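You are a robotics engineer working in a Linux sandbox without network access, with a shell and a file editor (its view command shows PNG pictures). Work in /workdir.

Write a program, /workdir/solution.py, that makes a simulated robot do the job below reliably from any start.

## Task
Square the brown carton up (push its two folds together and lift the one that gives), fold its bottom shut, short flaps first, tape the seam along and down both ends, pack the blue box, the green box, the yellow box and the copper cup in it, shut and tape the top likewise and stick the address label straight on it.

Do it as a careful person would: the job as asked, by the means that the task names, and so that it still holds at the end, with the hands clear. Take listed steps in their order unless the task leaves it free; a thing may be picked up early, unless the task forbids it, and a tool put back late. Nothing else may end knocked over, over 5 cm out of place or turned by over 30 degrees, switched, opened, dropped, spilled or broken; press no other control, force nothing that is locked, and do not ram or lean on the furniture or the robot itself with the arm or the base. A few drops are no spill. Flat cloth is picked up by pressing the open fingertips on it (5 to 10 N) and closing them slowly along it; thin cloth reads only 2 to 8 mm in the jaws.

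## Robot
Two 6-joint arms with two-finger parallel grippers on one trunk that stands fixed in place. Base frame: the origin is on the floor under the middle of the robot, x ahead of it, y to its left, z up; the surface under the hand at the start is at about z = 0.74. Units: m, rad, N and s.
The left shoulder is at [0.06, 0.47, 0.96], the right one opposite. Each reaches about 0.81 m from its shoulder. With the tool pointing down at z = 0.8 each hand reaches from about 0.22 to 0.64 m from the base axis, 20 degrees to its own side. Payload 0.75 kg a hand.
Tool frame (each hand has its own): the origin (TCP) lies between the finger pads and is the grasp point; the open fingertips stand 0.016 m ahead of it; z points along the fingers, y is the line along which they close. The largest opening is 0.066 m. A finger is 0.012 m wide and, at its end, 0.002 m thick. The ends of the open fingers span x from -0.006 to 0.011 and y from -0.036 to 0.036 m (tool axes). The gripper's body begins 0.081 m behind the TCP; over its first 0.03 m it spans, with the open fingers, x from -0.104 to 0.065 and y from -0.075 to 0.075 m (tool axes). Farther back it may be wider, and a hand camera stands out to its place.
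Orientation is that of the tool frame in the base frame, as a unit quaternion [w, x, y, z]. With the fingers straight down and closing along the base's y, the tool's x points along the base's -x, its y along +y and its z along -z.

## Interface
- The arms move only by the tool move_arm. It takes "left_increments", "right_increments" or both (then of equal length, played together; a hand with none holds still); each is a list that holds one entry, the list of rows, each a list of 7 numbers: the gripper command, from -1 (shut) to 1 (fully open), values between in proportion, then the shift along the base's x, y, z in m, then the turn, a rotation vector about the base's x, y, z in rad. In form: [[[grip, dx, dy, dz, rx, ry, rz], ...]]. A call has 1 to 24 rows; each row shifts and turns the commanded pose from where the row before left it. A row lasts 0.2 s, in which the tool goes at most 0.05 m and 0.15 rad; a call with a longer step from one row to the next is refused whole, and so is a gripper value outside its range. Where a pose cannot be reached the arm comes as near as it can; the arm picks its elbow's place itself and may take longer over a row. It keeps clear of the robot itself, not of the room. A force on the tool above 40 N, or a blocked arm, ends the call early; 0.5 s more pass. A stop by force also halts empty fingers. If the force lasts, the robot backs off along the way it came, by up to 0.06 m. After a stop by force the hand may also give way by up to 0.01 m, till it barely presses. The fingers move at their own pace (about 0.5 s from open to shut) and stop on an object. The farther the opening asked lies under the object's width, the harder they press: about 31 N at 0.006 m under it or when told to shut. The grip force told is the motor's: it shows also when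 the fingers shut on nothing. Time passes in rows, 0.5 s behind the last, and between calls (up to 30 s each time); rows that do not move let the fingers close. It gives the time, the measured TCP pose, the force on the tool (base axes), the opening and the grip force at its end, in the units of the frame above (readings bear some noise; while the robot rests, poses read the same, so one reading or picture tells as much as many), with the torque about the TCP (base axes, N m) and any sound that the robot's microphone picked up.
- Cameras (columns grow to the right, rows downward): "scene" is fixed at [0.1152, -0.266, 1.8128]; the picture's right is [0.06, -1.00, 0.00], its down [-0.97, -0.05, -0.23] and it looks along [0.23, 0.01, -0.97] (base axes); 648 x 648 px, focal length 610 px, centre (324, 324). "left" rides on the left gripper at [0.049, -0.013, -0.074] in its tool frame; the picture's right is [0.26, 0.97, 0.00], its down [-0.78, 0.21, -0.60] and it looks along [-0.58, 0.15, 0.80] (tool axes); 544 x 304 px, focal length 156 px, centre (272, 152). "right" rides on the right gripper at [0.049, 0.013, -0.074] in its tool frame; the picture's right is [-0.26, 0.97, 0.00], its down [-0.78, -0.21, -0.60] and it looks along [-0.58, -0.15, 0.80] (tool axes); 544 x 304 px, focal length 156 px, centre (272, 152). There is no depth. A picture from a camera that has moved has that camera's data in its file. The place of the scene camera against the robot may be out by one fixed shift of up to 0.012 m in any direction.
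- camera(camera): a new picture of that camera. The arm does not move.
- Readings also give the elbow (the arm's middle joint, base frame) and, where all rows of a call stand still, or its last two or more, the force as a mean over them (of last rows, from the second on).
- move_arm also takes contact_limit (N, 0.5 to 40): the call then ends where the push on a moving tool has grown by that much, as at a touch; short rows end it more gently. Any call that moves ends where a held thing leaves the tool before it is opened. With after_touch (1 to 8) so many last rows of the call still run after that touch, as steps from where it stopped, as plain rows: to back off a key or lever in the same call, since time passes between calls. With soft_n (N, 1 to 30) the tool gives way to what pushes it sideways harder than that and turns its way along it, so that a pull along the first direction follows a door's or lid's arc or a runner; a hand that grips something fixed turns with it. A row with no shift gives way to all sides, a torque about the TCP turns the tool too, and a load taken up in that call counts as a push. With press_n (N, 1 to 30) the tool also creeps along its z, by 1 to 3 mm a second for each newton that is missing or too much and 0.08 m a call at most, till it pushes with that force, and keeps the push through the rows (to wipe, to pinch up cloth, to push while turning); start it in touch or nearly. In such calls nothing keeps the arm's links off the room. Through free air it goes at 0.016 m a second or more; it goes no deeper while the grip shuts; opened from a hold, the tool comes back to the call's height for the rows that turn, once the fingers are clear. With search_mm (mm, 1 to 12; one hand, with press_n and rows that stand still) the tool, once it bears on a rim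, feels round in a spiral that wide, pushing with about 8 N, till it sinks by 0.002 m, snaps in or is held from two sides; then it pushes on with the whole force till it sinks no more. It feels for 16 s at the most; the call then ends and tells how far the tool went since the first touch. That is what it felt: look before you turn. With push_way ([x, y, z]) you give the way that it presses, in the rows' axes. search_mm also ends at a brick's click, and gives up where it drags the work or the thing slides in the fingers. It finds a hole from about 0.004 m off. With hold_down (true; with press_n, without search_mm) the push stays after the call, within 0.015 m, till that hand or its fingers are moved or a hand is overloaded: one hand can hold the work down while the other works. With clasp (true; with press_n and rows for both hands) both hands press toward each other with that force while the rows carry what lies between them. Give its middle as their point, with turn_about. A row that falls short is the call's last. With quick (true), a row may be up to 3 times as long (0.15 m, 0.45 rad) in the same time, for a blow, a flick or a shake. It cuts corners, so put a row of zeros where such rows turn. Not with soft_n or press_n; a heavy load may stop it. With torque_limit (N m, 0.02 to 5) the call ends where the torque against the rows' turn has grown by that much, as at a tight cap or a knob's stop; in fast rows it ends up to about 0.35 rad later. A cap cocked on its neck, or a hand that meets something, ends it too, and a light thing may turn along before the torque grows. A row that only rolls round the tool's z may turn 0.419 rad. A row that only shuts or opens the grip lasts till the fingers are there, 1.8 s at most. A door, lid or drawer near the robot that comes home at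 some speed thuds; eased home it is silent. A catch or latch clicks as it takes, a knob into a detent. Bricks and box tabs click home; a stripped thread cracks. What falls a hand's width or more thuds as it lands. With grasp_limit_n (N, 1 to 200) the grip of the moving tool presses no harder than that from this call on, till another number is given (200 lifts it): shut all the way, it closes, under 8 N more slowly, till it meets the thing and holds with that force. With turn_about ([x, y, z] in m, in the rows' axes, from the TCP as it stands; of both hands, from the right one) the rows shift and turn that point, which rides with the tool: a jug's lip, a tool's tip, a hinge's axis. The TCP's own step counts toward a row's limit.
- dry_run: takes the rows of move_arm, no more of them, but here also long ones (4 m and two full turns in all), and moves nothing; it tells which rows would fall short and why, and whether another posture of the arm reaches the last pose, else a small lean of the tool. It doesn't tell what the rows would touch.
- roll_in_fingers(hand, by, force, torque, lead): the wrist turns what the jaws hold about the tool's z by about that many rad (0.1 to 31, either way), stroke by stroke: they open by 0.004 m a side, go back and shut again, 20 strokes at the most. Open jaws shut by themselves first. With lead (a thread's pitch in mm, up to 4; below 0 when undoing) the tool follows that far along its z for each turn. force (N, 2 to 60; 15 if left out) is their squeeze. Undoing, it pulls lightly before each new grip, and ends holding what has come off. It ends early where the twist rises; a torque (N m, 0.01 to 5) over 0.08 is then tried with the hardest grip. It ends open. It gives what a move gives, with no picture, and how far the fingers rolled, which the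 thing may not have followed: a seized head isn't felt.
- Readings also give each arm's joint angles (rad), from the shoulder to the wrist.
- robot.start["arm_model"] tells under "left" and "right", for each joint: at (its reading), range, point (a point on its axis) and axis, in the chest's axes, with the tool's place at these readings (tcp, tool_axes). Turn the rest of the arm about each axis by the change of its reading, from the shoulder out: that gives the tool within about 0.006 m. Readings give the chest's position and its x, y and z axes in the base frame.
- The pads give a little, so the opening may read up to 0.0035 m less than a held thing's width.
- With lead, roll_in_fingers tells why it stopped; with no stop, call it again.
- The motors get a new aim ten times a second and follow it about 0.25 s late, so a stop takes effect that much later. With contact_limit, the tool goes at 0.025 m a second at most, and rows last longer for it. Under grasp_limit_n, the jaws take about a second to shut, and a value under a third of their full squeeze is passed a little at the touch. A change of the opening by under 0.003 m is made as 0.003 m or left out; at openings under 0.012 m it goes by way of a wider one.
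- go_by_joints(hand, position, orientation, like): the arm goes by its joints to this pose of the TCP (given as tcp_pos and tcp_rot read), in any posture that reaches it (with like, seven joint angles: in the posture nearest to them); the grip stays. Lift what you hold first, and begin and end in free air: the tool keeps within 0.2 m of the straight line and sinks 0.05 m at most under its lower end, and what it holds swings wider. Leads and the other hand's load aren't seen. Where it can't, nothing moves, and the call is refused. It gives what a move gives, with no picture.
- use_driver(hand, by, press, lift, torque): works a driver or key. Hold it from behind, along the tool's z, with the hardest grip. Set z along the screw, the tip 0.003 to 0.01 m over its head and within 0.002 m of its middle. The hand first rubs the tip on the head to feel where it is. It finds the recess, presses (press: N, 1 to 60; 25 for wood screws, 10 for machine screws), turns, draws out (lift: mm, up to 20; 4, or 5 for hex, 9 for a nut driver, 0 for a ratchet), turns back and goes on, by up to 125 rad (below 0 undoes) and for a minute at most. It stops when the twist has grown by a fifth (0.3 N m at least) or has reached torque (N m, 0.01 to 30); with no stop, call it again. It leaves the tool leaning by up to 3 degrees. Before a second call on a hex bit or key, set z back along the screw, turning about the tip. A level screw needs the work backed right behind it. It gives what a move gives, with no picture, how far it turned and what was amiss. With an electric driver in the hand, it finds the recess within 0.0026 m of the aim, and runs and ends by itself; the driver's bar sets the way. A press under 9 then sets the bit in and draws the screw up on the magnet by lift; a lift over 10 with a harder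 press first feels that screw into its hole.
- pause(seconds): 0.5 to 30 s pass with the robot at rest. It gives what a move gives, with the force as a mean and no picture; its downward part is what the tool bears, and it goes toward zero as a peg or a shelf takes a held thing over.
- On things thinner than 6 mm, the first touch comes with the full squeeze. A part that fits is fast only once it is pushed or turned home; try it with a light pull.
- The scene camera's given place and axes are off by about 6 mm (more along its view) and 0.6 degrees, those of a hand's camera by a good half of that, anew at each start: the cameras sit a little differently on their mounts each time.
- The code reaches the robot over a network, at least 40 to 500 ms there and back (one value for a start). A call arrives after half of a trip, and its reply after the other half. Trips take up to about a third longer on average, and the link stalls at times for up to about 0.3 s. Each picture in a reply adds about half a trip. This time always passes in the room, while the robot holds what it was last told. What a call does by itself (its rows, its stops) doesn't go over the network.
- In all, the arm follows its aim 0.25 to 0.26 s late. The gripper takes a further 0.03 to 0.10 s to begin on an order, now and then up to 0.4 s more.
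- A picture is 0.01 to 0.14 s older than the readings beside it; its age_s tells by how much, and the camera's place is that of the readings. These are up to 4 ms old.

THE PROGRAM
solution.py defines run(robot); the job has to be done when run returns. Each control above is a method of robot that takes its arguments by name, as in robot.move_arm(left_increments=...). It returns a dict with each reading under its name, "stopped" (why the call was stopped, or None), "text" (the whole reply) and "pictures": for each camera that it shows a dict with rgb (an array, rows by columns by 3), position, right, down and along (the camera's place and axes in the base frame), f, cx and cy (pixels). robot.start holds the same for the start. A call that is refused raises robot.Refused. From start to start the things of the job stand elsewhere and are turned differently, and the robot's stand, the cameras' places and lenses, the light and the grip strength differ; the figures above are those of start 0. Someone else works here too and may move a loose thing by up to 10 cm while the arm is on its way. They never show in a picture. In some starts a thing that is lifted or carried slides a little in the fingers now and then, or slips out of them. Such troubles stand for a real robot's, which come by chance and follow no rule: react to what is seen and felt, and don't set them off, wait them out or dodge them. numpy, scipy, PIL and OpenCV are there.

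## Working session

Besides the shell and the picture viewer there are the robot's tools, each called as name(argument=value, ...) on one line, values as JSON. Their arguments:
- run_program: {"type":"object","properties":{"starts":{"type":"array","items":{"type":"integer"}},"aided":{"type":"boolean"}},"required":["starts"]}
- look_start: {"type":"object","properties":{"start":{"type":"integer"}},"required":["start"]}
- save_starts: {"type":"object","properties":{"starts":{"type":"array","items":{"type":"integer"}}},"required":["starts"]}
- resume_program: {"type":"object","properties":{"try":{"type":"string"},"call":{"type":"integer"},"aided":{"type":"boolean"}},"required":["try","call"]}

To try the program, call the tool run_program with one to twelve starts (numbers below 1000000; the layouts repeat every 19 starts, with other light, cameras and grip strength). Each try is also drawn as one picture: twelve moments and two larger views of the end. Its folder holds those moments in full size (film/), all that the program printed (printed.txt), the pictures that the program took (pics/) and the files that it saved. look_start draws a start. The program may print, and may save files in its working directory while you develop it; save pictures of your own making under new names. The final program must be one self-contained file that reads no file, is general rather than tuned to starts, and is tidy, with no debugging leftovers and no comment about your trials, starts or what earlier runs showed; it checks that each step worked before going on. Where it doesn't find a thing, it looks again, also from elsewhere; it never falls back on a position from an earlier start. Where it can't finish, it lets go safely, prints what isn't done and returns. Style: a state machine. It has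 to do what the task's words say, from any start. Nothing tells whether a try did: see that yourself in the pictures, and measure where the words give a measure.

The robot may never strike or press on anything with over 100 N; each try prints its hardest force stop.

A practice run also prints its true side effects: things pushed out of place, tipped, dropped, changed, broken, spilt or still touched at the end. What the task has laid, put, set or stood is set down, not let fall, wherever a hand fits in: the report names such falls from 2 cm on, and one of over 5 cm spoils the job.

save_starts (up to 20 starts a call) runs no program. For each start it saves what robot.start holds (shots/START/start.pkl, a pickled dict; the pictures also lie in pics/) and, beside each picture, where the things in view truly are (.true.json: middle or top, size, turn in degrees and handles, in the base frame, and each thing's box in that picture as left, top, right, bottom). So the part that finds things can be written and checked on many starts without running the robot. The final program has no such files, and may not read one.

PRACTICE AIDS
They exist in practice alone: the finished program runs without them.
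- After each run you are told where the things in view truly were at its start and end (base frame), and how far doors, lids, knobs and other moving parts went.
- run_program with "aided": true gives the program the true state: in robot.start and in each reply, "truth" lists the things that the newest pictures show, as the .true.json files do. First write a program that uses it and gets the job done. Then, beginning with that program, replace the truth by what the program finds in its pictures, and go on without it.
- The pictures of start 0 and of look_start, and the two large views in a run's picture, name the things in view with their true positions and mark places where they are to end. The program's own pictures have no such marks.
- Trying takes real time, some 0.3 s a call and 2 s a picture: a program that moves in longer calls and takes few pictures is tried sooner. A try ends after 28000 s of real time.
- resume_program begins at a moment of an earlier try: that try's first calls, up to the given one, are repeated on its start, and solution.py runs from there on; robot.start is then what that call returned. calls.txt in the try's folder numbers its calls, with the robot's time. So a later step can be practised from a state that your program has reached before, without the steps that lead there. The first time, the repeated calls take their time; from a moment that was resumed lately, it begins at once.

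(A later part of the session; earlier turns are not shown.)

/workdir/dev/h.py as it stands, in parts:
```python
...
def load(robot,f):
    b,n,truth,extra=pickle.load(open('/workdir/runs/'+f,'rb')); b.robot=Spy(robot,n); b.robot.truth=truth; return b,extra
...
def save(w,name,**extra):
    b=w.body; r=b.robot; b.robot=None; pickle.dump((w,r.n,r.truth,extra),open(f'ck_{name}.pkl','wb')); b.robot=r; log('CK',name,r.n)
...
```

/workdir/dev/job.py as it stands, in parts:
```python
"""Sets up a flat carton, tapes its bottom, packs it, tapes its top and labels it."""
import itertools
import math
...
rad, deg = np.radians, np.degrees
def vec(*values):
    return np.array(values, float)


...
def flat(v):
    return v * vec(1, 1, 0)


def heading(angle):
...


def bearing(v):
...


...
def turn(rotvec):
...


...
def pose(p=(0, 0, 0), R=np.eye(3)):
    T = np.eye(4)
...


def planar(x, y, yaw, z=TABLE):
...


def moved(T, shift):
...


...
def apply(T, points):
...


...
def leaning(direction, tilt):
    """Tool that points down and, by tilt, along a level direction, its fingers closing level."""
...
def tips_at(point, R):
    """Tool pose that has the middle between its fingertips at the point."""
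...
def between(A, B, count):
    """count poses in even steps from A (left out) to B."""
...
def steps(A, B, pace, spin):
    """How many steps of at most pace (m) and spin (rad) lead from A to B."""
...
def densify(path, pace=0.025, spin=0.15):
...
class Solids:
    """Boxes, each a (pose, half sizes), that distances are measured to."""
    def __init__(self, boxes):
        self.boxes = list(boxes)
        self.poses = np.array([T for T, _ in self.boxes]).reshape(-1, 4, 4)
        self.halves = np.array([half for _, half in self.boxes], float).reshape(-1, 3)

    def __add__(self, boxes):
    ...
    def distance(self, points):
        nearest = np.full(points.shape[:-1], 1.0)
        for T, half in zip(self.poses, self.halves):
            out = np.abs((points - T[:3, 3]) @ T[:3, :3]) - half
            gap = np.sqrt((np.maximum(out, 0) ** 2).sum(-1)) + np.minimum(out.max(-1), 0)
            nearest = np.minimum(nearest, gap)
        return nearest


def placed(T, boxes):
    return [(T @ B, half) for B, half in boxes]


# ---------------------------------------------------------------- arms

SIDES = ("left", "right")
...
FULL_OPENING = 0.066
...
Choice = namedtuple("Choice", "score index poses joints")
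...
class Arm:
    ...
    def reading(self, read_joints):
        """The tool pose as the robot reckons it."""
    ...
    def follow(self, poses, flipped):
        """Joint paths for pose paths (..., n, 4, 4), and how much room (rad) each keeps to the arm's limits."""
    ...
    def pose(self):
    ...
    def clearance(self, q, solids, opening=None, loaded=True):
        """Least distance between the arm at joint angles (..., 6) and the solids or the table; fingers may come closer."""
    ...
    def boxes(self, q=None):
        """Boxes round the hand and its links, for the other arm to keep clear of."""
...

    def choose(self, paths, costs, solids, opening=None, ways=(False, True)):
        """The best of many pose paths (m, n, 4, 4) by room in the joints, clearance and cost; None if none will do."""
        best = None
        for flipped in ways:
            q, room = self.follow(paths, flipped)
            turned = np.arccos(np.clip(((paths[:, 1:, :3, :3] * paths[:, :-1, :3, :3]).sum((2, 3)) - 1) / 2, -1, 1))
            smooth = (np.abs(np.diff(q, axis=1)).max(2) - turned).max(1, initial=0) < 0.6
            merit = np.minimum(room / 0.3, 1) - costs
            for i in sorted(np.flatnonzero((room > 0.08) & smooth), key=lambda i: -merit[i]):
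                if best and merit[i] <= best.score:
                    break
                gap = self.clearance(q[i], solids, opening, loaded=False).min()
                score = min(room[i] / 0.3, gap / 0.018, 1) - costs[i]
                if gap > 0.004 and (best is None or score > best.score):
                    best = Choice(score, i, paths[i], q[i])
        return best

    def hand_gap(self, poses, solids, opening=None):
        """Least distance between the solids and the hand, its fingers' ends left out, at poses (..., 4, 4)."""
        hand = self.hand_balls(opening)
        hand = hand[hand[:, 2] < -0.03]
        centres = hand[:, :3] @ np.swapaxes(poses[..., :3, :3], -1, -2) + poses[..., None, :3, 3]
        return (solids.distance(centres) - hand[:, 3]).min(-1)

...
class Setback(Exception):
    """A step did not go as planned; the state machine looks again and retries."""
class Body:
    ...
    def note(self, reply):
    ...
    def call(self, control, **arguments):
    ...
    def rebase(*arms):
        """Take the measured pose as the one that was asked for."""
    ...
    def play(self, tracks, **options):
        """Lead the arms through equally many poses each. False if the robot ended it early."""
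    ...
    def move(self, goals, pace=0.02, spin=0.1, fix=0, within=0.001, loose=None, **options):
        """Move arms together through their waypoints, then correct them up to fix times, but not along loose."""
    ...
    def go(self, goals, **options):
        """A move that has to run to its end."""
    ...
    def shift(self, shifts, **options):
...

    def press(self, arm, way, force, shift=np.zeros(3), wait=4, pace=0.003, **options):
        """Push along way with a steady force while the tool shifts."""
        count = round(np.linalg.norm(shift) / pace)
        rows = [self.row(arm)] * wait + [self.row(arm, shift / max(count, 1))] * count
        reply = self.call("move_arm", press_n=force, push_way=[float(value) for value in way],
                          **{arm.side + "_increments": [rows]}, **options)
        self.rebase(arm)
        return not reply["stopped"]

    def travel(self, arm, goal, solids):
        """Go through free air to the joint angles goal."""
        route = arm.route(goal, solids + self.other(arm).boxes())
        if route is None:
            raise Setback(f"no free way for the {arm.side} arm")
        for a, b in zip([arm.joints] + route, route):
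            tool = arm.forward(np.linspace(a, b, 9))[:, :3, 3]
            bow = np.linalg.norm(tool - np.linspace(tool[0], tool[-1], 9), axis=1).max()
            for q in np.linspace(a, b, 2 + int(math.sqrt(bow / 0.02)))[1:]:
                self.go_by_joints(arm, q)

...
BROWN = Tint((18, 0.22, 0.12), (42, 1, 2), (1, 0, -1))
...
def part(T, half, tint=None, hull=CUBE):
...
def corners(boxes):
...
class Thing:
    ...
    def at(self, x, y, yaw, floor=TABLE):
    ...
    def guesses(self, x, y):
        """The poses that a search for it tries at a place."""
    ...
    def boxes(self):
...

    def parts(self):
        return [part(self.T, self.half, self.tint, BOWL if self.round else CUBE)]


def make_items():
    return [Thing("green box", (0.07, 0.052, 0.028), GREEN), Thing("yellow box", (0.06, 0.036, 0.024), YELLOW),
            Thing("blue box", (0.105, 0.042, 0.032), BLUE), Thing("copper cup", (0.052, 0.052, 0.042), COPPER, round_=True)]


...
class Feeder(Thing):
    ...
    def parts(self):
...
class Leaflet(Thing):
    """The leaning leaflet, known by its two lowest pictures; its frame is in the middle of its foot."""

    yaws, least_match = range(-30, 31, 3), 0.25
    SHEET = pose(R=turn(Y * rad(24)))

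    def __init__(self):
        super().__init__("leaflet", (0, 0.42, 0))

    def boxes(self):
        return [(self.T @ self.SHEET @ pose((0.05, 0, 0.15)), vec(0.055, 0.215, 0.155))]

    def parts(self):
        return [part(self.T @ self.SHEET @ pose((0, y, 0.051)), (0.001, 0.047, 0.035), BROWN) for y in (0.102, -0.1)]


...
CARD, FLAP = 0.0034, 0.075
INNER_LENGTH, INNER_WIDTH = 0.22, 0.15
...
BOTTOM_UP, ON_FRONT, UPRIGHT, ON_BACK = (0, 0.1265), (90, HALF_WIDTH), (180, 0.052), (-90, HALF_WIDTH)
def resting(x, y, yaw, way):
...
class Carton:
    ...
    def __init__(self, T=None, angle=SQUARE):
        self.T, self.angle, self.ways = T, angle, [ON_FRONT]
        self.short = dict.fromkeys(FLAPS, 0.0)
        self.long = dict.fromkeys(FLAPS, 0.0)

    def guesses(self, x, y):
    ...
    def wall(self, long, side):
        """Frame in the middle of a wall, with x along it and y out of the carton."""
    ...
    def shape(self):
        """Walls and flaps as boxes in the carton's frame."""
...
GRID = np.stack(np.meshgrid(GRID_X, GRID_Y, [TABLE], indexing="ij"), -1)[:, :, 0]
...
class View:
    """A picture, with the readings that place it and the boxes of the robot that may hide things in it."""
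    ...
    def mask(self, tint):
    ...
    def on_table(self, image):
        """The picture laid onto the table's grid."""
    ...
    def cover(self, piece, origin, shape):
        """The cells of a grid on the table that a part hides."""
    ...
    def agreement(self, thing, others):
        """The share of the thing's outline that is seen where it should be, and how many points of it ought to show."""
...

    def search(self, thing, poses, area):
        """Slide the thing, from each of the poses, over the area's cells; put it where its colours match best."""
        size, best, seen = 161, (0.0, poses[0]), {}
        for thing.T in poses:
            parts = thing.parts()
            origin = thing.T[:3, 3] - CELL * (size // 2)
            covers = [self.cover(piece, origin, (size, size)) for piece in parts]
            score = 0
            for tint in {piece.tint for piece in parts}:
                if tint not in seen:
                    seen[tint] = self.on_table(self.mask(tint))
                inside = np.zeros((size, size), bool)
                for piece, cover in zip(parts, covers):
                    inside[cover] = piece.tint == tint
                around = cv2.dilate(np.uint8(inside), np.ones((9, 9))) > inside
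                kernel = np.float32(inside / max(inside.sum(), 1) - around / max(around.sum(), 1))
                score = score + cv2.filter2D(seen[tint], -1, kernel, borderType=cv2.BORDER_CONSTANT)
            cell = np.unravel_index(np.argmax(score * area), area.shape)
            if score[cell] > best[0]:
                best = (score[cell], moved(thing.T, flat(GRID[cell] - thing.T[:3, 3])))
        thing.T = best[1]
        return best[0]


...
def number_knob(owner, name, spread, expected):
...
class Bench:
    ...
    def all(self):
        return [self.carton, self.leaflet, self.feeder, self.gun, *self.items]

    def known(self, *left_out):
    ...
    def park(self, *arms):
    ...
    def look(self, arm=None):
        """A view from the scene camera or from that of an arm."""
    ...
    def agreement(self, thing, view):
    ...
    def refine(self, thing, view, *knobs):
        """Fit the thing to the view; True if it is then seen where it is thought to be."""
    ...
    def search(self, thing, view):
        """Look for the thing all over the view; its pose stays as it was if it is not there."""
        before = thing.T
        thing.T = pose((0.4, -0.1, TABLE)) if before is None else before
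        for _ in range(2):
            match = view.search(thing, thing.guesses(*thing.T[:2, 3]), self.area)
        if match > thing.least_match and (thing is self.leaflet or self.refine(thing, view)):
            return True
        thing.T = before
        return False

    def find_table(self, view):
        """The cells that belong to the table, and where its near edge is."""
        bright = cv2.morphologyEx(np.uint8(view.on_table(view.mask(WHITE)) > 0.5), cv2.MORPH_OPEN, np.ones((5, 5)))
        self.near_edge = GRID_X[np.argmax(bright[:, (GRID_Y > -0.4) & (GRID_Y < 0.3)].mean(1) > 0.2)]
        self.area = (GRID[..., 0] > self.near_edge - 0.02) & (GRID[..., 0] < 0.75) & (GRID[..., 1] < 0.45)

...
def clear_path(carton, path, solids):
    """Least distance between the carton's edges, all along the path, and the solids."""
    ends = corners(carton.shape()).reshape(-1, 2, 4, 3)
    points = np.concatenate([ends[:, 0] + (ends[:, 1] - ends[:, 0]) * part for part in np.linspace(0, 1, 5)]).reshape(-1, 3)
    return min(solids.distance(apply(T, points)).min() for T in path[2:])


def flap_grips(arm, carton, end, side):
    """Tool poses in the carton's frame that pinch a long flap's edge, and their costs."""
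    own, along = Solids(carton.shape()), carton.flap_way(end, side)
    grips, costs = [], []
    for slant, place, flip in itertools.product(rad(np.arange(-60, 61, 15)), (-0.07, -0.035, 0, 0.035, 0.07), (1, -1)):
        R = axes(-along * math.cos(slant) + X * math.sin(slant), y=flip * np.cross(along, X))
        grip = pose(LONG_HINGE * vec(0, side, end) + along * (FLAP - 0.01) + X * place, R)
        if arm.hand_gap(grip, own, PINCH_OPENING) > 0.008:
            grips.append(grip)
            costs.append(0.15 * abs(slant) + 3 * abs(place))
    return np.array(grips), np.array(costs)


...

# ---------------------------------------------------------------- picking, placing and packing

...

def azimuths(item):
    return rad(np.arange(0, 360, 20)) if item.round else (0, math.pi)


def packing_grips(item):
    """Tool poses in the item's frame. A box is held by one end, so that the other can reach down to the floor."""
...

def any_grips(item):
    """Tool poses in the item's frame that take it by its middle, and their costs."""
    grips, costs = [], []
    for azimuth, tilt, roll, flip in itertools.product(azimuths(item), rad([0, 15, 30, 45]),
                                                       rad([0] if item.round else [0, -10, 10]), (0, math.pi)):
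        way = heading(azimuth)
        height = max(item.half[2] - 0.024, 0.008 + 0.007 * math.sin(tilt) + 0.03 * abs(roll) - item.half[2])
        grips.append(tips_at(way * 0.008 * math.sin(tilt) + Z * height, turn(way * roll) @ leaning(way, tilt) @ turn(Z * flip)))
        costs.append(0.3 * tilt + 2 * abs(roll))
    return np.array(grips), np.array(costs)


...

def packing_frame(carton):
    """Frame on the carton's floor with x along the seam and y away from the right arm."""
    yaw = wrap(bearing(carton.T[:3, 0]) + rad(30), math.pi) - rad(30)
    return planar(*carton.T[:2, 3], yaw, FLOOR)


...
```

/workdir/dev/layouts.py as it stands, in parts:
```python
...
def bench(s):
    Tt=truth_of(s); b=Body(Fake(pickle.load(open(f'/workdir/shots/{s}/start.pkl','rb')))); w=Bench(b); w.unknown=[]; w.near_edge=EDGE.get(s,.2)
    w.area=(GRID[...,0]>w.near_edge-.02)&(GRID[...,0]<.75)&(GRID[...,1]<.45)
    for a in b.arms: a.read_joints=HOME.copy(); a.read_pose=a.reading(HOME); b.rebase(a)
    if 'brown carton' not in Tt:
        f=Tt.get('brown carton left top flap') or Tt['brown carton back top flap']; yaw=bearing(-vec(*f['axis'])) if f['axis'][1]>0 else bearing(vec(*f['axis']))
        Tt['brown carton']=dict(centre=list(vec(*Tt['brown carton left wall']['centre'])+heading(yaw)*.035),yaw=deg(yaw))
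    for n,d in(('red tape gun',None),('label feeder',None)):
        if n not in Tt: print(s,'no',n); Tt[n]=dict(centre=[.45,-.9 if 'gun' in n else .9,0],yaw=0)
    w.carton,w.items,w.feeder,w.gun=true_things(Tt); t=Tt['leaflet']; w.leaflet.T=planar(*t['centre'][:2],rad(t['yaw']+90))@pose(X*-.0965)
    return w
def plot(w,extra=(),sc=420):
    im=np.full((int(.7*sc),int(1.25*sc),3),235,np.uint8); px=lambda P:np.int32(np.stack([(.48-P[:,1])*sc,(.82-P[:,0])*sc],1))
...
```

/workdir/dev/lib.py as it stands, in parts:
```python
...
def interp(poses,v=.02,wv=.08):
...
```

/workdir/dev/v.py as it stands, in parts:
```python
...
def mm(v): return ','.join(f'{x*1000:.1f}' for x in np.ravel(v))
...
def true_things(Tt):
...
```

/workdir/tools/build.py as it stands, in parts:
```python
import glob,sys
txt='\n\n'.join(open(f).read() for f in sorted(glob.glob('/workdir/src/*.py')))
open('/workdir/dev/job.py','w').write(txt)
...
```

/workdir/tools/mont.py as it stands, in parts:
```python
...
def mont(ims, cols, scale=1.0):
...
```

View /workdir/view/a.png

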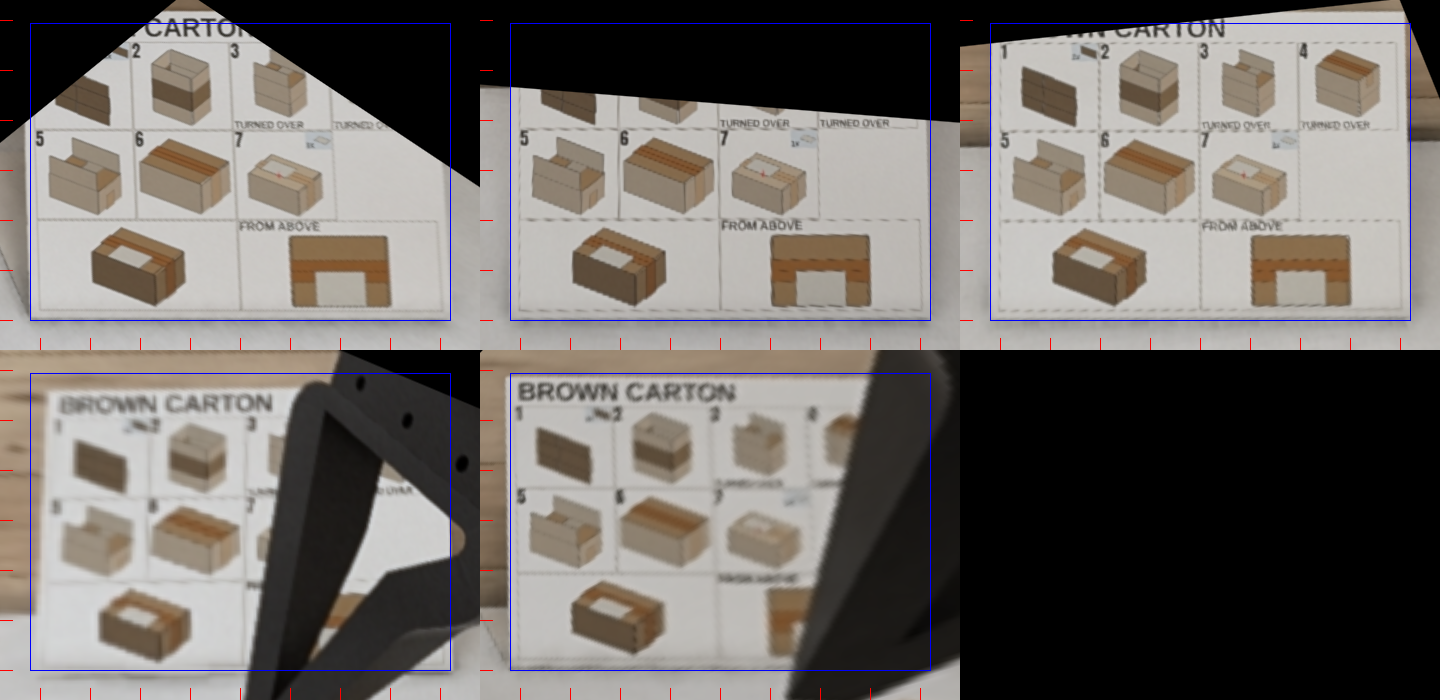

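```bash
cd /workdir/dev; python3 - <<'E'
s=open('layouts.py').read()
a=s.index("    for n,d in(("); b=s.index("    return w\n")
s=s[:a]+'''    miss=[n for n in('red tape gun','label feeder','leaflet') if n not in Tt]
    for n in miss: Tt[n]=dict(centre=[.45,-.9 if 'gun' in n else .9,0],yaw=0)
    w.carton,w.items,w.feeder,w.gun=true_things(Tt); t=Tt['leaflet']; LT=planar(*t['centre'][:2],rad(t['yaw']+90))@pose(X*-.0965)
    b.note(b.robot.start); V=[View(w.cameras[a],b.robot.start['pictures'][w.cameras[a].name],[ROBOT_PLATE]+[x for o in b.arms if o is not a for x in o.boxes()]) for a in(None,*b.arms)]
    w.find_table(V[0]); ok=w.search(w.leaflet,V[0]); msg=f"{s} edge {w.near_edge:.3f} leaflet {ok and mm(w.leaflet.T[:2,3])} true {mm(LT[:2,3])}"
    if 'leaflet' not in miss: w.leaflet.T=LT
    for n,t in(('red tape gun',w.gun),('label feeder',w.feeder)):
        if n in miss: t.T=None; r=[v.search(t,t.guesses(.4,-.5 if 'gun' in n else .2),w.area) for v in V[:1]]; msg+=f' {n} {r[0]:.2f} {mm(t.T[:2,3])}'
    print(msg); b.robot=None
    for a in b.arms: a.read_joints=HOME.copy(); a.read_pose=a.reading(HOME); b.rebase(a)
'''+s[b:]
open('layouts.py','w').write(s)
E
python3 layouts.py
```

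```text
0 edge 0.184 leaflet 244.0,-362.0 true 450.0,803.5
1 edge 0.232 leaflet 684.0,-102.0 true 450.0,803.5 red tape gun 1.32 556.0,-510.0
2 edge 0.224 leaflet 676.0,-198.0 true 682.5,-200.0
3 edge 0.184 leaflet 600.0,-158.0 true 450.0,803.5 red tape gun 1.16 416.0,-510.0
4 edge 0.176 leaflet 632.0,-166.0 true 450.0,803.5 red tape gun 0.53 412.0,-482.0
5 edge 0.188 leaflet 584.0,-130.0 true 450.0,803.5 red tape gun 0.50 364.0,-450.0
6 edge 0.200 leaflet 632.0,-90.0 true 629.4,-93.4
7 edge 0.228 leaflet 680.0,-254.0 true 450.0,803.5 red tape gun 0.79 452.0,-546.0
8 edge 0.184 leaflet 616.0,-174.0 true 450.0,803.5 red tape gun 0.46 456.0,-426.0
9 edge 0.184 leaflet 520.0,-198.0 true 525.5,-198.3
10 edge 0.176 leaflet 612.0,-210.0 true 450.0,803.5 red tape gun 0.13 520.0,-534.0
11 edge 0.208 leaflet 668.0,-146.0 true 656.5,-150.3
12 edge 0.184 leaflet 624.0,-182.0 true 450.0,803.5 red tape gun 1.13 396.0,-566.0
13 edge 0.200 leaflet 656.0,-210.0 true 450.0,803.5 red tape gun 1.20 456.0,-478.0
14 edge 0.240 leaflet 628.0,-366.0 true 450.0,803.5 red tape gun 0.60 436.0,-514.0
15 edge 0.200 leaflet 628.0,-114.0 true 450.0,803.5 red tape gun 0.22 328.0,-558.0
16 edge 0.280 leaflet 700.0,-354.0 true 450.0,803.5 red tape gun 1.12 488.0,-678.0 label feeder 1.45 608.0,118.0
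17 edge 0.192 leaflet 584.0,-162.0 true 581.6,-166.9 red tape gun 0.30 544.0,-534.0
18 edge 0.196 leaflet 628.0,-118.0 true 450.0,803.5 red tape gun 0.41 524.0,-422.0
```

View /workdir/view/a.png

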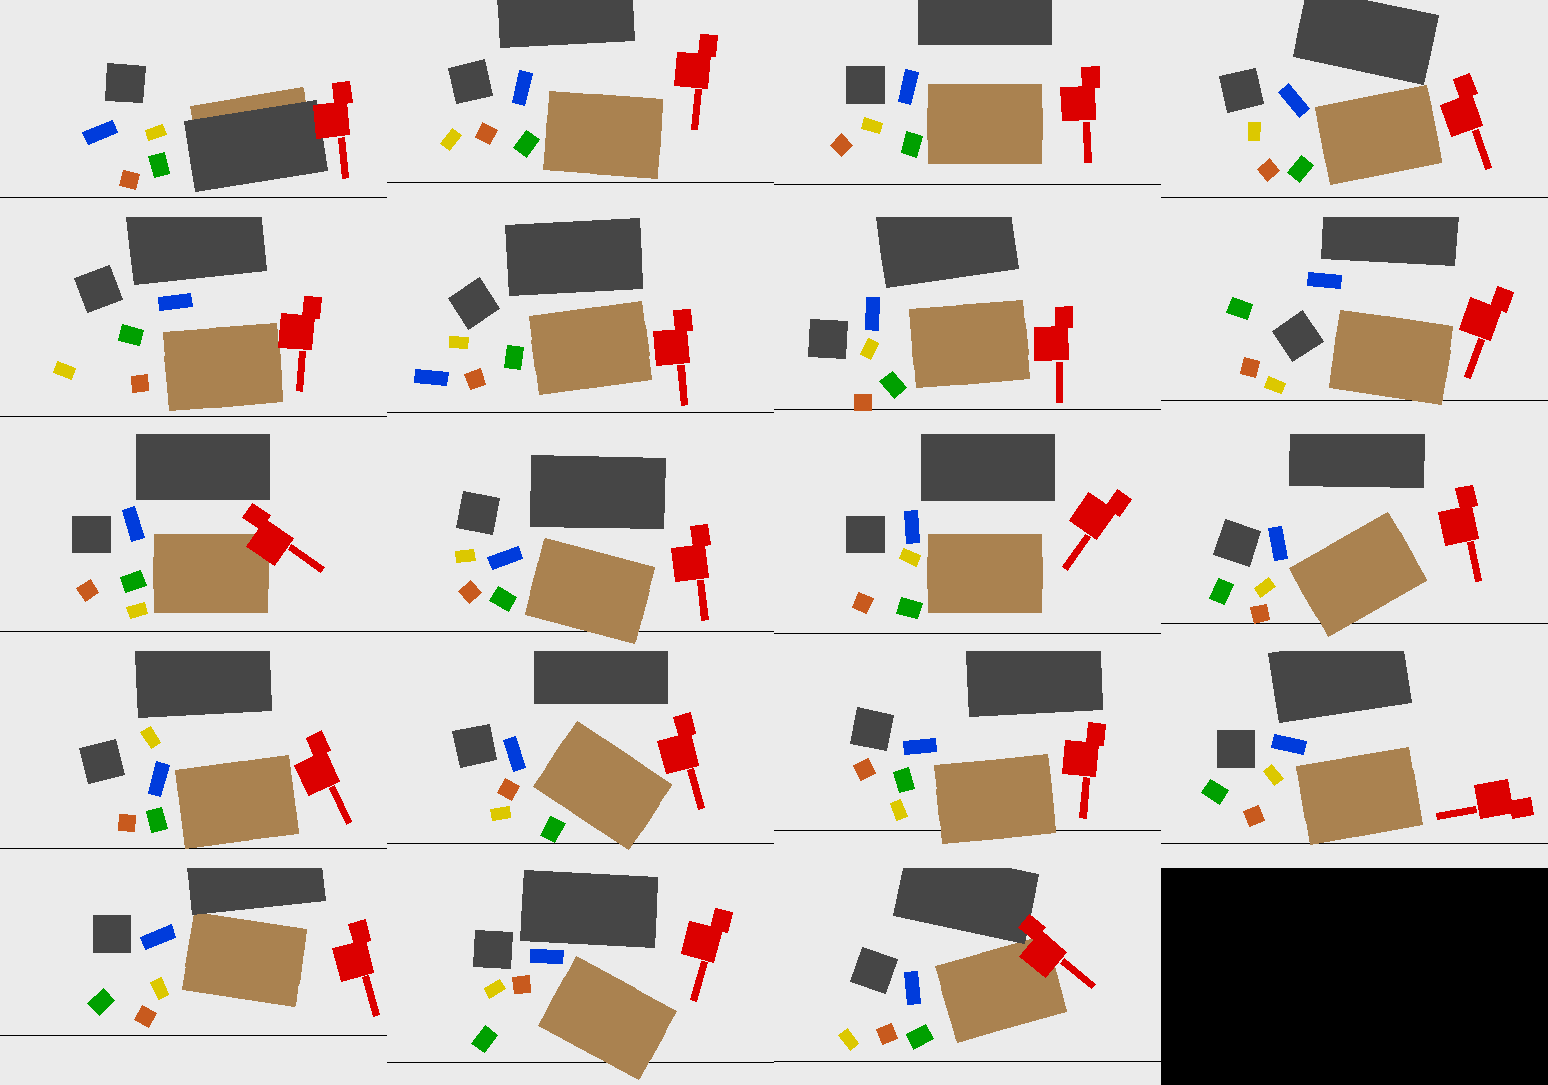

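```bash
cd /workdir; python3 - <<'E'
import re
def sub(p,a,b,n=1):
    p='/workdir/src/'+p; s=open(p).read(); assert a in s,(p,a); open(p,'w').write(s.replace(a,b))
p='/workdir/src/20_arm.py'; s=open(p).read()
a=s.index('    def choose('); b=s.index('    def hand_gap')
s=s[:a]+'''    def rate(self, paths, solids, opening=None, ways=(False, True)):
        """For pose paths (m, n, 4, 4): scores up to 1 by room in the joints and clearance, and the joint paths."""
        scores, joints = np.full(len(paths), -np.inf), np.zeros(paths.shape[:2] + (6,))
        turned = np.arccos(np.clip(((paths[:, 1:, :3, :3] * paths[:, :-1, :3, :3]).sum((2, 3)) - 1) / 2, -1, 1))
        for flipped in ways:
            q, room = self.follow(paths, flipped)
            smooth = (np.abs(np.diff(q, axis=1)).max(2) - turned).max(1, initial=0) < 0.6
            able = np.flatnonzero((room > 0.08) & smooth)
            gap = self.clearance(q[able], solids, opening, loaded=False).min(1)
            score = np.where(gap > 0.004, np.minimum(np.minimum(room[able] / 0.3, gap / 0.018), 1), -np.inf)
            better = score > scores[able]
            scores[able[better]], joints[able[better]] = score[better], q[able[better]]
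        return scores, joints

    def choose(self, paths, costs, solids, opening=None, ways=(False, True)):
        """The path with the best score less cost; None if none will do."""
        paths = np.array(paths)
        scores, joints = self.rate(paths, solids, opening, ways)
        i = np.argmax(scores - costs)
        return Choice((scores - costs)[i], i, paths[i], joints[i]) if np.isfinite((scores - costs)[i]) else None

'''+s[b:]
open(p,'w').write(s)
sub('10_geometry.py','''        return nearest


''','''        return nearest

    def gap(self, boxes):
        """Least distance to other boxes, judged by points all through them."""
        points = [apply(T, list(itertools.product(*(np.linspace(-h, h, 2 + int(h / 0.012)) for h in half)))) for T, half in boxes]
        return self.distance(np.concatenate(points)).min()


''')
sub('10_geometry.py','''        self.poses = np.array([T for T, _ in self.boxes]).reshape(-1, 4, 4)
        self.halves = np.array([half for _, half in self.boxes], float).reshape(-1, 3)
''','')
sub('10_geometry.py','zip(self.poses, self.halves)','self.boxes')
p='/workdir/src/30_body.py'; s=open(p).read()
a=s.index('    def press('); b=s.index('    def travel')
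s=s[:a]+'''    def press(self, arm, way, force, goals=(), wait=4, pace=0.003, **options):
        """Push along way with a steady force, for wait rows at rest and then on through the goals."""
        poses = np.concatenate([np.tile(arm.aim, (wait, 1, 1)), densify([arm.aim, *goals], pace, 0.04)[1:]])
        done = self.play({arm: poses}, press_n=force, push_way=[float(value) for value in way], **options)
        self.rebase(arm)
        return done

    def reach(self, arm, choice, opening, solids):
        """Go through free air to the first pose of a chosen path."""
        self.grip(arm, opening)
        self.travel(arm, choice.joints[0], solids)
        self.go({arm: choice.poses[0]}, fix=1, within=0.003)

'''+s[b:]
open(p,'w').write(s)
sub('45_seeing.py','def search(self, thing, poses, area):','def search(self, thing, poses, area, others):')
sub('45_seeing.py','''        for thing.T in poses:
''','''        taken = np.any([self.cover(piece, GRID[0, 0], area.shape) for piece in others] + [~area & False], 0)
        for thing.T in poses:
'''.replace("[~area & False]","[np.zeros_like(area)]"))
sub('45_seeing.py','seen[tint] = self.on_table(self.mask(tint))','seen[tint] = self.on_table(self.mask(tint)) * ~taken')
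sub('50_bench.py','''        for _ in range(2):
            match = view.search(thing, thing.guesses(*thing.T[:2, 3]), self.area)
''','''        fixed = [piece for other in self.known(thing) if thing is self.leaflet for piece in other.parts()]
        for _ in range(2):
            match = view.search(thing, thing.guesses(*thing.T[:2, 3]), self.area, fixed)
''')
sub('50_bench.py','return [self.carton, self.leaflet, self.feeder, self.gun, *self.items]','return [self.carton, self.feeder, self.gun, *self.items, self.leaflet]')
sub('40_things.py','range(-30, 31, 3), 0.25','range(-12, 13, 3), 0.25')
sub('50_bench.py','''    def find_table(''','''    def locate(self, thing, view):
        """Bring the thing's pose up to date; False if the view does not show it."""
        before = thing.T
        if self.refine(thing, view):
            return True
        thing.T = before
        return self.search(thing, view)

    def refresh(self):
        """Get the arms out of sight and bring all that the scene camera shows up to date."""
        self.park()
        view, carton = self.look(), self.carton
        before = carton.T, carton.angle
        if not self.fit_carton(view):
            carton.T, carton.angle = before
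            raise Setback("the carton is not to be seen")
        for thing in self.known(carton, self.leaflet):
            share, count = self.agreement(thing, view)
            if share < 0.5 and count > 25:
                self.locate(thing, view)
        return view

    def fit_carton(self, view):
        """Fit place and, while the tube can still shear, angle of the carton; from where it was, else from anywhere."""
        carton = self.carton
        for angle in [None, carton.angle] + ([] if carton.rigid else list(rad([90, 70, 50, 30, 15, 110, 2]))):
            if angle is not None:
                carton.angle = angle
                view.search(carton, carton.guesses(*carton.T[:2, 3]), self.area, [])
            for _ in range(2):
                self.refine(carton, view, *([] if carton.rigid else [number_knob(carton, "angle", 0.3, carton.angle)]))
            if self.agreement(carton, view)[0] > 0.7:
                return True
        return False

    def find_table(''')
sub('40_things.py','self.T, self.angle, self.ways = T, angle, [ON_FRONT]','self.T, self.angle, self.ways, self.rigid = T, angle, [ON_FRONT], False')
sub('40_things.py','''    def parts(self):
        return [part(T, half, BROWN) for T, half in self.boxes()]
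''','''    def parts(self):
        return [part(T, half, BROWN) for T, half in self.boxes()]

    def as_if(self, T=None, angle=None):
        other = copy.deepcopy(self)
        other.T, other.angle = self.T if T is None else T, angle or self.angle
        return other
''')
sub('00_head.py','import itertools','import copy\nimport itertools')
p='/workdir/src/70_packing.py'; s=open(p).read()
a=s.index('def any_grips'); b=s.index('def packing_frame')
s=s[:a]+s[b:]
s=s.replace('''def azimuths(item):
    return rad(np.arange(0, 360, 20)) if item.round else (0, math.pi)


''','').replace('picking, placing and packing','packing')
open(p,'w').write(s)
E
cat > src/55_items.py <<'E'
# ---------------------------------------------------------------- picking and placing


def azimuths(item):
    return rad(np.arange(0, 360, 20)) if item.round else (0, math.pi)


def any_grips(item):
    """Tool poses in the item's frame that take it by its middle, and their costs."""
    grips, costs = [], []
    for azimuth, tilt, roll, flip in itertools.product(azimuths(item), rad([0, 15, 30, 45, 55]),
                                                       rad([0] if item.round else [0, -10, 10]), (0, math.pi)):
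        way = heading(azimuth)
        height = max(item.half[2] - 0.02, 0.008 + 0.007 * math.sin(tilt) + 0.03 * abs(roll) - item.half[2])
        grips.append(tips_at(way * 0.008 * math.sin(tilt) + Z * height, turn(way * roll) @ leaning(way, tilt) @ turn(Z * flip)))
        costs.append(0.3 * tilt + 2 * abs(roll))
    return np.array(grips), np.array(costs)


def open_for(item):
    return min(2 * item.half[1] + 0.024, FULL_OPENING)


def descents(down):
    """For each tool pose, the path that comes down to it."""
    above = down.copy()
    above[:, :3, 3] += Z * 0.05 - down[:, :3, 2] * 0.02
    return np.stack([above, down], 1)


def load_balls(item, grip):
    """The item as balls in the frame of the tool that holds it."""
    radius = np.linalg.norm(item.half[1:])
    centres = np.linspace(-1, 1, 3)[:, None] * X * max(item.half[0] - radius / 2, 0)
    return np.column_stack([apply(np.linalg.inv(grip), centres), np.full(3, radius)])


def check_hold(arm, item):
    if abs(arm.width - 2 * item.half[1]) > 0.008:
        raise Setback(f"the {item.name} is not between the fingers")


def take(bench, arm, item, grip):
    """Go over the item, look at it once more, grip it and lift it."""
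    body, solids, thought = bench.body, bench.solids(item), item.T[:3, 3]
    bench.park(body.other(arm))
    choice = arm.choose(descents(item.T @ grip[None]), 0, solids, open_for(item))
    if choice is None:
        raise Setback(f"the {item.name} is out of reach")
    body.reach(arm, choice, open_for(item), solids + item.boxes())
    if not bench.locate(item, bench.look(arm)) or np.linalg.norm(item.T[:3, 3] - thought) > 0.012:
        raise Setback(f"the {item.name} is not where it was")
    down = item.T @ grip
    body.go({arm: moved(down, Z * 0.026 - down[:3, 2] * 0.005)}, fix=2, within=0.0015)
    body.go({arm: down}, pace=0.01, fix=2, within=0.0015)
    body.grip(arm, 0)
    check_hold(arm, item)
    body.go({arm: moved(down, Z * 0.06)}, pace=0.015, fix=1, within=0.005)
    check_hold(arm, item)
    arm.load = load_balls(item, grip)


def set_down(body, arm, item, down):
    """Lower the held item to the tool pose down and open the fingers."""
    check_hold(arm, item)
    body.move({arm: moved(down, Z * 0.006)}, pace=0.01, fix=2, within=0.0015)
    body.move({arm: down}, pace=0.003, fix=1, within=0.0015)
    arm.load = np.zeros((0, 4))
    body.grip(arm, min(2 * item.half[1] + 0.012, FULL_OPENING))


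def free_places(bench, item, near, zone=()):
    """Poses for the item with room all round it, the nearest to a point first."""
    spots = GRID[::6, ::6].reshape(-1, 3)
    spots = spots[(spots[:, 0] > bench.near_edge + 0.06) & (spots[:, 0] < 0.56) & (np.abs(spots[:, 1] - 0.1) < 0.26)]
    solids = bench.solids(item) + zone
    spots = spots[solids.distance(spots + Z * 0.01) > item.half[1] + 0.028]
    for x, y, _ in sorted(spots, key=lambda spot: np.linalg.norm(flat(spot - near))):
        for yaw in rad([0, 60, 120, 30, 90, 150] if not item.round else [0, 90]):
            T = item.at(x, y, yaw)
            if solids.gap([(T, item.half)]) > 0.028:
                yield T
                yield T @ pose(R=turn(Z * math.pi))


def plan_transfer(bench, item, goals):
    """The arm, the grip and the way down with which the item gets to the first of the goals that it can."""
    solids, (grips, costs) = bench.solids(item), any_grips(item)
    worth = {arm: arm.rate(descents(item.T @ grips), solids, open_for(item))[0] - costs for arm in bench.body.arms}
    for goal in itertools.islice(goals, 400):
        for arm, scores in worth.items():
            able = np.flatnonzero(np.isfinite(scores) & (scores > scores.max() - 0.3))
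            choice = len(able) and arm.choose(descents(goal @ grips[able]), scores.max() - scores[able], solids, open_for(item))
            if choice and choice.score > 0.5:
                return arm, grips[able[choice.index]], choice
    return None


def transfer(bench, item, goals):
    """Carry the item to one of the goals, or else to where both arms can get at it."""
    body = bench.body
    plan = plan_transfer(bench, item, goals) or plan_transfer(bench, item, free_places(bench, item, vec(0.36, 0.04, 0)))
    if plan is None:
        raise Setback(f"there is no way to move the {item.name}")
    arm, grip, choice = plan
    take(bench, arm, item, grip)
    body.travel(arm, choice.joints[0], bench.solids(item))
    item.T = choice.poses[1] @ np.linalg.inv(grip)
    set_down(body, arm, item, choice.poses[1])
    body.go({arm: choice.poses[0]}, fix=1, within=0.005)


def clear_one(bench, zone):
    """Move an item that lies in the zone out of it; False if there is none."""
    for item in sorted(bench.items, key=lambda item: -item.T[1, 3]):
        if Solids(zone).gap(item.boxes()) < 0.014:
            transfer(bench, item, free_places(bench, item, item.T[:3, 3], zone))
            return True
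    return False
E
cat > src/58_squaring.py <<'E'
# ---------------------------------------------------------------- squaring

FENCE_GAP, FENCE_UNTIL, OVERBENT = 0.005, 85, 135
LIFT_ANGLES = (2, 6, 10, 14, 18, 24, 32, 42, 54, 66, 76, 85, 95, 105, 115, 125, 135)


def table_frame(carton):
    """For the carton on its front wall: the frame on the table under the left fold, with x towards the right fold."""
    return planar(*apply(carton.T, X * -INNER_LENGTH / 2)[:2], bearing(carton.T[:3, 0]))


def lifter_pose(frame, angle, flip, overdrive=0.0):
    """The open right hand with one fingertip behind the right fold, at an angle (degrees) of the walls.
    As they rise the hand comes upright, so that the other fingertip bears on top."""
    R = leaning(-X, rad(np.interp(angle, (40, 85), (30, 5)))) @ turn(Z * flip * math.pi / 2)
    fold = vec(INNER_LENGTH + INNER_WIDTH * math.cos(rad(angle)), 0, CARD + INNER_WIDTH * math.sin(rad(angle)))
    tip = fold + vec(np.interp(angle, (2, 90), (-0.0015, CARD)) - overdrive, 0, -0.003)
    return frame @ tips_at(tip + R[:, 1] * np.sign(R[2, 1]) * FULL_OPENING / 2, R)


def plan_fence(arm, carton, solids):
    """How the shut left hand stands on the table as a stop for the left fold, and draws back."""
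    frame, paths, costs = table_frame(carton), [], []
    risen = Solids(carton.as_if(angle=rad(FENCE_UNTIL)).boxes())
    for skew, tilt in itertools.product(rad([0, -15, 15, -30, 30, -45, 45]), rad([45, 52, 58])):
        R = leaning(heading(skew), tilt)
        down = frame @ pose(X * (-0.006 - FENCE_GAP) - R @ vec(0.009, 0, 0.016), R)
        if arm.hand_gap(down, risen, 0) > 0.008:
            paths.append([moved(down, Z * 0.05), down, moved(down, Z * 0.06 - down[:3, 2] * 0.015 - frame[:3, 0] * 0.05)])
            costs.append(0.4 * abs(skew) + 0.3 * tilt)
    return arm.choose(paths, np.array(costs), solids, 0)


def plan_lifter(arm, carton, solids):
    frame, start = table_frame(carton), deg(carton.angle)
    paths = []
    for flip in (1, -1):
        behind = lifter_pose(frame, start, flip, -0.01)
        paths.append([moved(behind, Z * 0.06), behind] + [lifter_pose(frame, angle, flip) for angle in LIFT_ANGLES if angle > start])
    return arm.choose(paths, 0, solids, FULL_OPENING)


def plan_squaring(bench, carton):
    """The fence (None when the walls stand high enough without) and the lifter; None if there is no room for them."""
    solids, needs_fence = bench.solids(bench.carton, *bench.items), carton.angle < rad(62)
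    if solids.gap(carton.as_if(angle=rad(OVERBENT)).boxes()) < 0.008:
        return None
    lifter = plan_lifter(bench.body.right, carton, solids)
    fence = lifter and needs_fence and plan_fence(bench.body.left, carton, solids)
    if lifter and lifter.score > 0.45 and (not needs_fence or fence and fence.score > 0.2):
        return fence or None, lifter
    return None


def slide_path(carton, goal):
    return [carton.T, *between(carton.T, goal, steps(carton.T, goal, 0.03, 0.15))]


def plan_slide(arm, carton, goal, solids):
    """How open fingertips, pressed on the middle of the carton's upper side, draw it to the goal."""
    middle = (carton.wall(True, 1) @ pose(vec(0.07 * math.cos(carton.angle), CARD / 2, 0) * vec(-1, 1, 1)))[:3, 3]
    paths, costs = [], []
    for azimuth, tilt in itertools.product(rad(np.arange(0, 360, 30)), rad([0, 20])):
        grip = np.linalg.inv(carton.T) @ tips_at(apply(carton.T, middle), leaning(heading(azimuth), tilt))
        path = [T @ grip for T in slide_path(carton, goal)]
        paths.append([moved(path[0], Z * 0.05), *path, moved(path[-1], Z * 0.05)])
        costs.append(0.3 * tilt)
    return arm.choose(paths, np.array(costs), solids, FULL_OPENING)


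def squaring_place(bench):
    """The nearest pose of the carton in which it can be squared, and the plan for that."""
    carton, solids = bench.carton, bench.solids(bench.carton, *bench.items)
    places = [resting(x, y, yaw, ON_FRONT) for x, y, yaw in itertools.product(
        np.arange(max(0.335, bench.near_edge + 0.1), 0.5, 0.02), np.arange(-0.24, 0.02, 0.02), rad(np.arange(-110, -69, 10)))]
    here = corners(carton.boxes())
    places.sort(key=lambda T: np.abs(apply(T @ np.linalg.inv(carton.T), here) - here).mean())
    for T in [carton.T] + places:
        margin = [X * 0] if T is carton.T else [X * 0, Y * 0.012, Y * -0.012]
        plans = (plan_squaring(bench, carton.as_if(moved(T, shift))) for shift in margin)
        plan = next(plans)
        if plan and all(plans) and (T is carton.T or clear_path(carton, slide_path(carton, T), solids) > 0.004):
            return T, plan
    raise Setback("there is no room to square the carton")


def slide(bench, goal):
    body, arm, solids = bench.body, bench.body.right, bench.solids(bench.carton)
    choice = plan_slide(arm, bench.carton, goal, solids)
    if choice is None:
        raise Setback("the carton cannot be drawn to its place")
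    body.reach(arm, choice, FULL_OPENING, bench.solids())
    body.go({arm: moved(choice.poses[1], Z * 0.003)}, pace=0.01, fix=2, within=0.0015)
    body.press(arm, -Z, 9, choice.poses[2:-1], pace=0.008)
    for _ in range(2):
        body.press(arm, -Z, 9, [moved(choice.poses[-2], Z * (arm.aim[2, 3] - choice.poses[-2][2, 3]))], wait=1, pace=0.008)
    bench.carton.T = goal
    body.go({arm: moved(arm.aim, Z * 0.05)}, fix=1, within=0.005)


def raise_walls(bench, fence, lifter, hold):
    """Push the folds together, lift the right one and bend the walls past square for hold seconds."""
    body, carton = bench.body, bench.carton
    left, right = body.arms
    frame, flip, start = table_frame(carton), (1, -1)[lifter.index], deg(carton.angle)
    along = frame[:3, 0]
    if fence:
        body.reach(left, fence, 0, bench.solids())
        body.go({left: moved(fence.poses[1], Z * 0.004)}, pace=0.01, fix=2)
        body.go({left: moved(fence.poses[1], Z * -0.003)}, pace=0.003, fix=1, loose=Z)
        frame = moved(frame, -along * FENCE_GAP)
    body.reach(right, lifter, FULL_OPENING, bench.solids())
    body.go({right: moved(lifter.poses[1], Z * 0.006)}, pace=0.01, fix=2)
    for overdrive in (-0.012, -0.007, -0.002):
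        body.go({right: lifter_pose(frame, start, flip, overdrive)}, pace=0.003, fix=2)
    for angle in [start] + [angle for angle in LIFT_ANGLES if start < angle <= FENCE_UNTIL]:
        overdrive = np.interp(angle, (2, 16, 24, 42), (0.008, 0.014, 0.012, 0.004))
        body.go({right: lifter_pose(frame, angle, flip, overdrive)}, pace=0.008, fix=1, within=0.002, loose=along)
    carton.T, carton.angle = moved(carton.T, flat(frame[:3, 3] - table_frame(carton)[:3, 3])), max(carton.angle, rad(FENCE_UNTIL))
    body.shift({right: Z * -0.005}, pace=0.003)
    if fence:
        body.go({left: fence.poses[2]})
        bench.park(left)
    arc = [angle for angle in LIFT_ANGLES if angle > deg(carton.angle)]
    for angle in arc:
        body.go({right: moved(lifter_pose(frame, angle, flip), Z * -0.005)}, pace=0.01, fix=1, within=0.002, loose=Z)
    body.call("pause", seconds=hold)
    for angle in arc[-2::-1] + [FENCE_UNTIL]:
        body.go({right: moved(lifter_pose(frame, angle, flip, -0.004), Z * 0.004)}, pace=0.012, fix=1, within=0.003)
    body.go({right: moved(right.aim, Z * 0.05 + along * 0.02)}, fix=1, within=0.005)
E
python3 - <<'E'
p='/workdir/src/60_turning.py'; s=open(p).read()
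a=s.index('    ends = corners(carton.shape()).reshape'); b=s.index('def flap_grips')
s=s[:a]+'''    return solids.gap([box for T in path[1:] for box in placed(T, carton.shape())])


'''+s[b:]
s=s.replace("Least distance between the carton's edges, all along the path, and the solids.","Least distance between the carton, all along the path, and the solids.")
open(p,'w').write(s)
p='/workdir/dev/layouts.py'; s=open(p).read()
s=s.replace("w.area) for v in V[:1]]","w.area,[]) for v in V[:1]]")
s=s.replace("    print(msg);","""    if s in(8,10,15,17,18): w.gun.T=w.gun.at(*{8:(.43,-.48),10:(.43,-.47),15:(.41,-.47),17:(.46,-.51),18:(.5,-.5)}[s],0)
    w.leaflet.T=planar(*w.leaflet.T[:2,3],0)
    print(msg[:0],end='');""")
open(p,'w').write(s)
E
python3 tools/build.py; cd dev; python3 layouts.py; cat > /tmp/t11.py <<'E'
import sys; sys.path.insert(0,'/workdir/dev'); from layouts import *
import job
W=pickle.load(open('/workdir/dev/layouts.pkl','rb')); ims=[]
for s,w in enumerate(W):
    t0=time.time(); C=w.carton; old=[(B,(150,150,150)) for t in (C,*w.items) for B in t.boxes()]
    try: T,(fence,lifter)=squaring_place(w)
    except Setback as e: print(s,e); ims.append(plot(w,sc=310)); continue
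    t1=time.time(); zone=[b for P in slide_path(C,T) for b in C.as_if(P).boxes()]+C.as_if(T,rad(135)).boxes()+w.body.left.boxes(fence.joints[1])
    msg=f'{s} {t1-t0:.0f}s move {mm(T[:2,3]-C.T[:2,3])} yaw {deg(bearing(T[:3,0])):.0f} f{fence.score:.2f} l{lifter.score:.2f}'
    if T is not C.T: ch=plan_slide(w.body.right,C,T,w.solids(C,*w.items)); msg+=f' slide {ch and ch.score:.2f}'
    for k in range(8):
        it=[i for i in sorted(w.items,key=lambda i:-i.T[1,3]) if Solids(zone).gap(i.boxes())<.014]
        if not it: break
        it=it[0]; p=plan_transfer(w,it,free_places(w,it,it.T[:3,3],zone))
        if not p: msg+=f' {it.name} FAIL'; break
        it.T=p[2].poses[1]@np.linalg.inv(p[1]); msg+=f' {it.name[:3]}:{p[0].side[0]}'
    C.T=T; print(msg,f'{time.time()-t1:.0f}s'); ims.append(plot(w,old+[(B,(255,0,255)) for B in w.body.left.boxes(fence.joints[1])[:6]+w.body.right.boxes(lifter.joints[1])[:6]],sc=310))
Image.fromarray(mont(ims,4)).save('/workdir/view/a.png'); pickle.dump(W,open('/workdir/dev/layouts_sq.pkl','wb'))
E
python3 /tmp/t11.py
```

```text
0 0s move -35.6,23.3 yaw -90 f0.46 l0.60 slide 1.00 yel:l gre:l 0s
1 0s move 0.0,0.0 yaw -94 f0.46 l0.90 gre:l 0s
2 0s move 15.0,5.1 yaw -100 f0.46 l0.90 slide 1.00 blu:l gre:l 0s
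3 0s move -35.6,8.3 yaw -90 f0.46 l0.88 slide 1.00 blu:l gre:l 0s
4 0s move 5.7,45.2 yaw -90 f0.46 l0.90 slide 1.00 gre:l cop:l 0s
5 1s move -32.6,1.7 yaw -100 f0.46 l0.70 slide 1.00 gre:l 0s
6 0s move -8.8,16.1 yaw -70 f0.42 l0.65 slide 1.00 yel:l gre:l 0s
7 there is no room to square the carton
8 0s move 0.0,0.0 yaw -90 f0.46 l0.83 gre:l blu:l yel:l 0s
9 0s move 22.0,2.3 yaw -100 f0.46 l0.90 slide 1.00 gre:l blu:l 0s
10 0s move 0.0,0.0 yaw -90 f0.46 l0.83 gre:l yel:r blu:l 0s
11 0s move 45.9,11.2 yaw -70 f0.42 l0.90 slide 1.00 cop:l yel:l blu:l 0s
12 0s move 11.0,50.1 yaw -90 f0.46 l0.61 slide 1.00 cop:l gre:l blu:r 0s
13 0s move -12.2,34.2 yaw -110 f0.36 l0.90 slide 1.00 cop:l blu:l 0s
14 0s move 0.0,0.0 yaw -84 f0.43 l0.90 yel:l gre:l 0s
15 0s move 14.6,6.3 yaw -90 f0.46 l0.79 slide 1.00 cop:l yel:l blu:l 0s
16 0s move -75.6,35.6 yaw -80 f0.40 l0.90 slide 1.00 cop:l blue box FAIL 1s
17 there is no room to square the carton
18 0s move 25.4,20.8 yaw -90 f0.46 l0.90 slide 1.00 blu:l gre:l 0s
```

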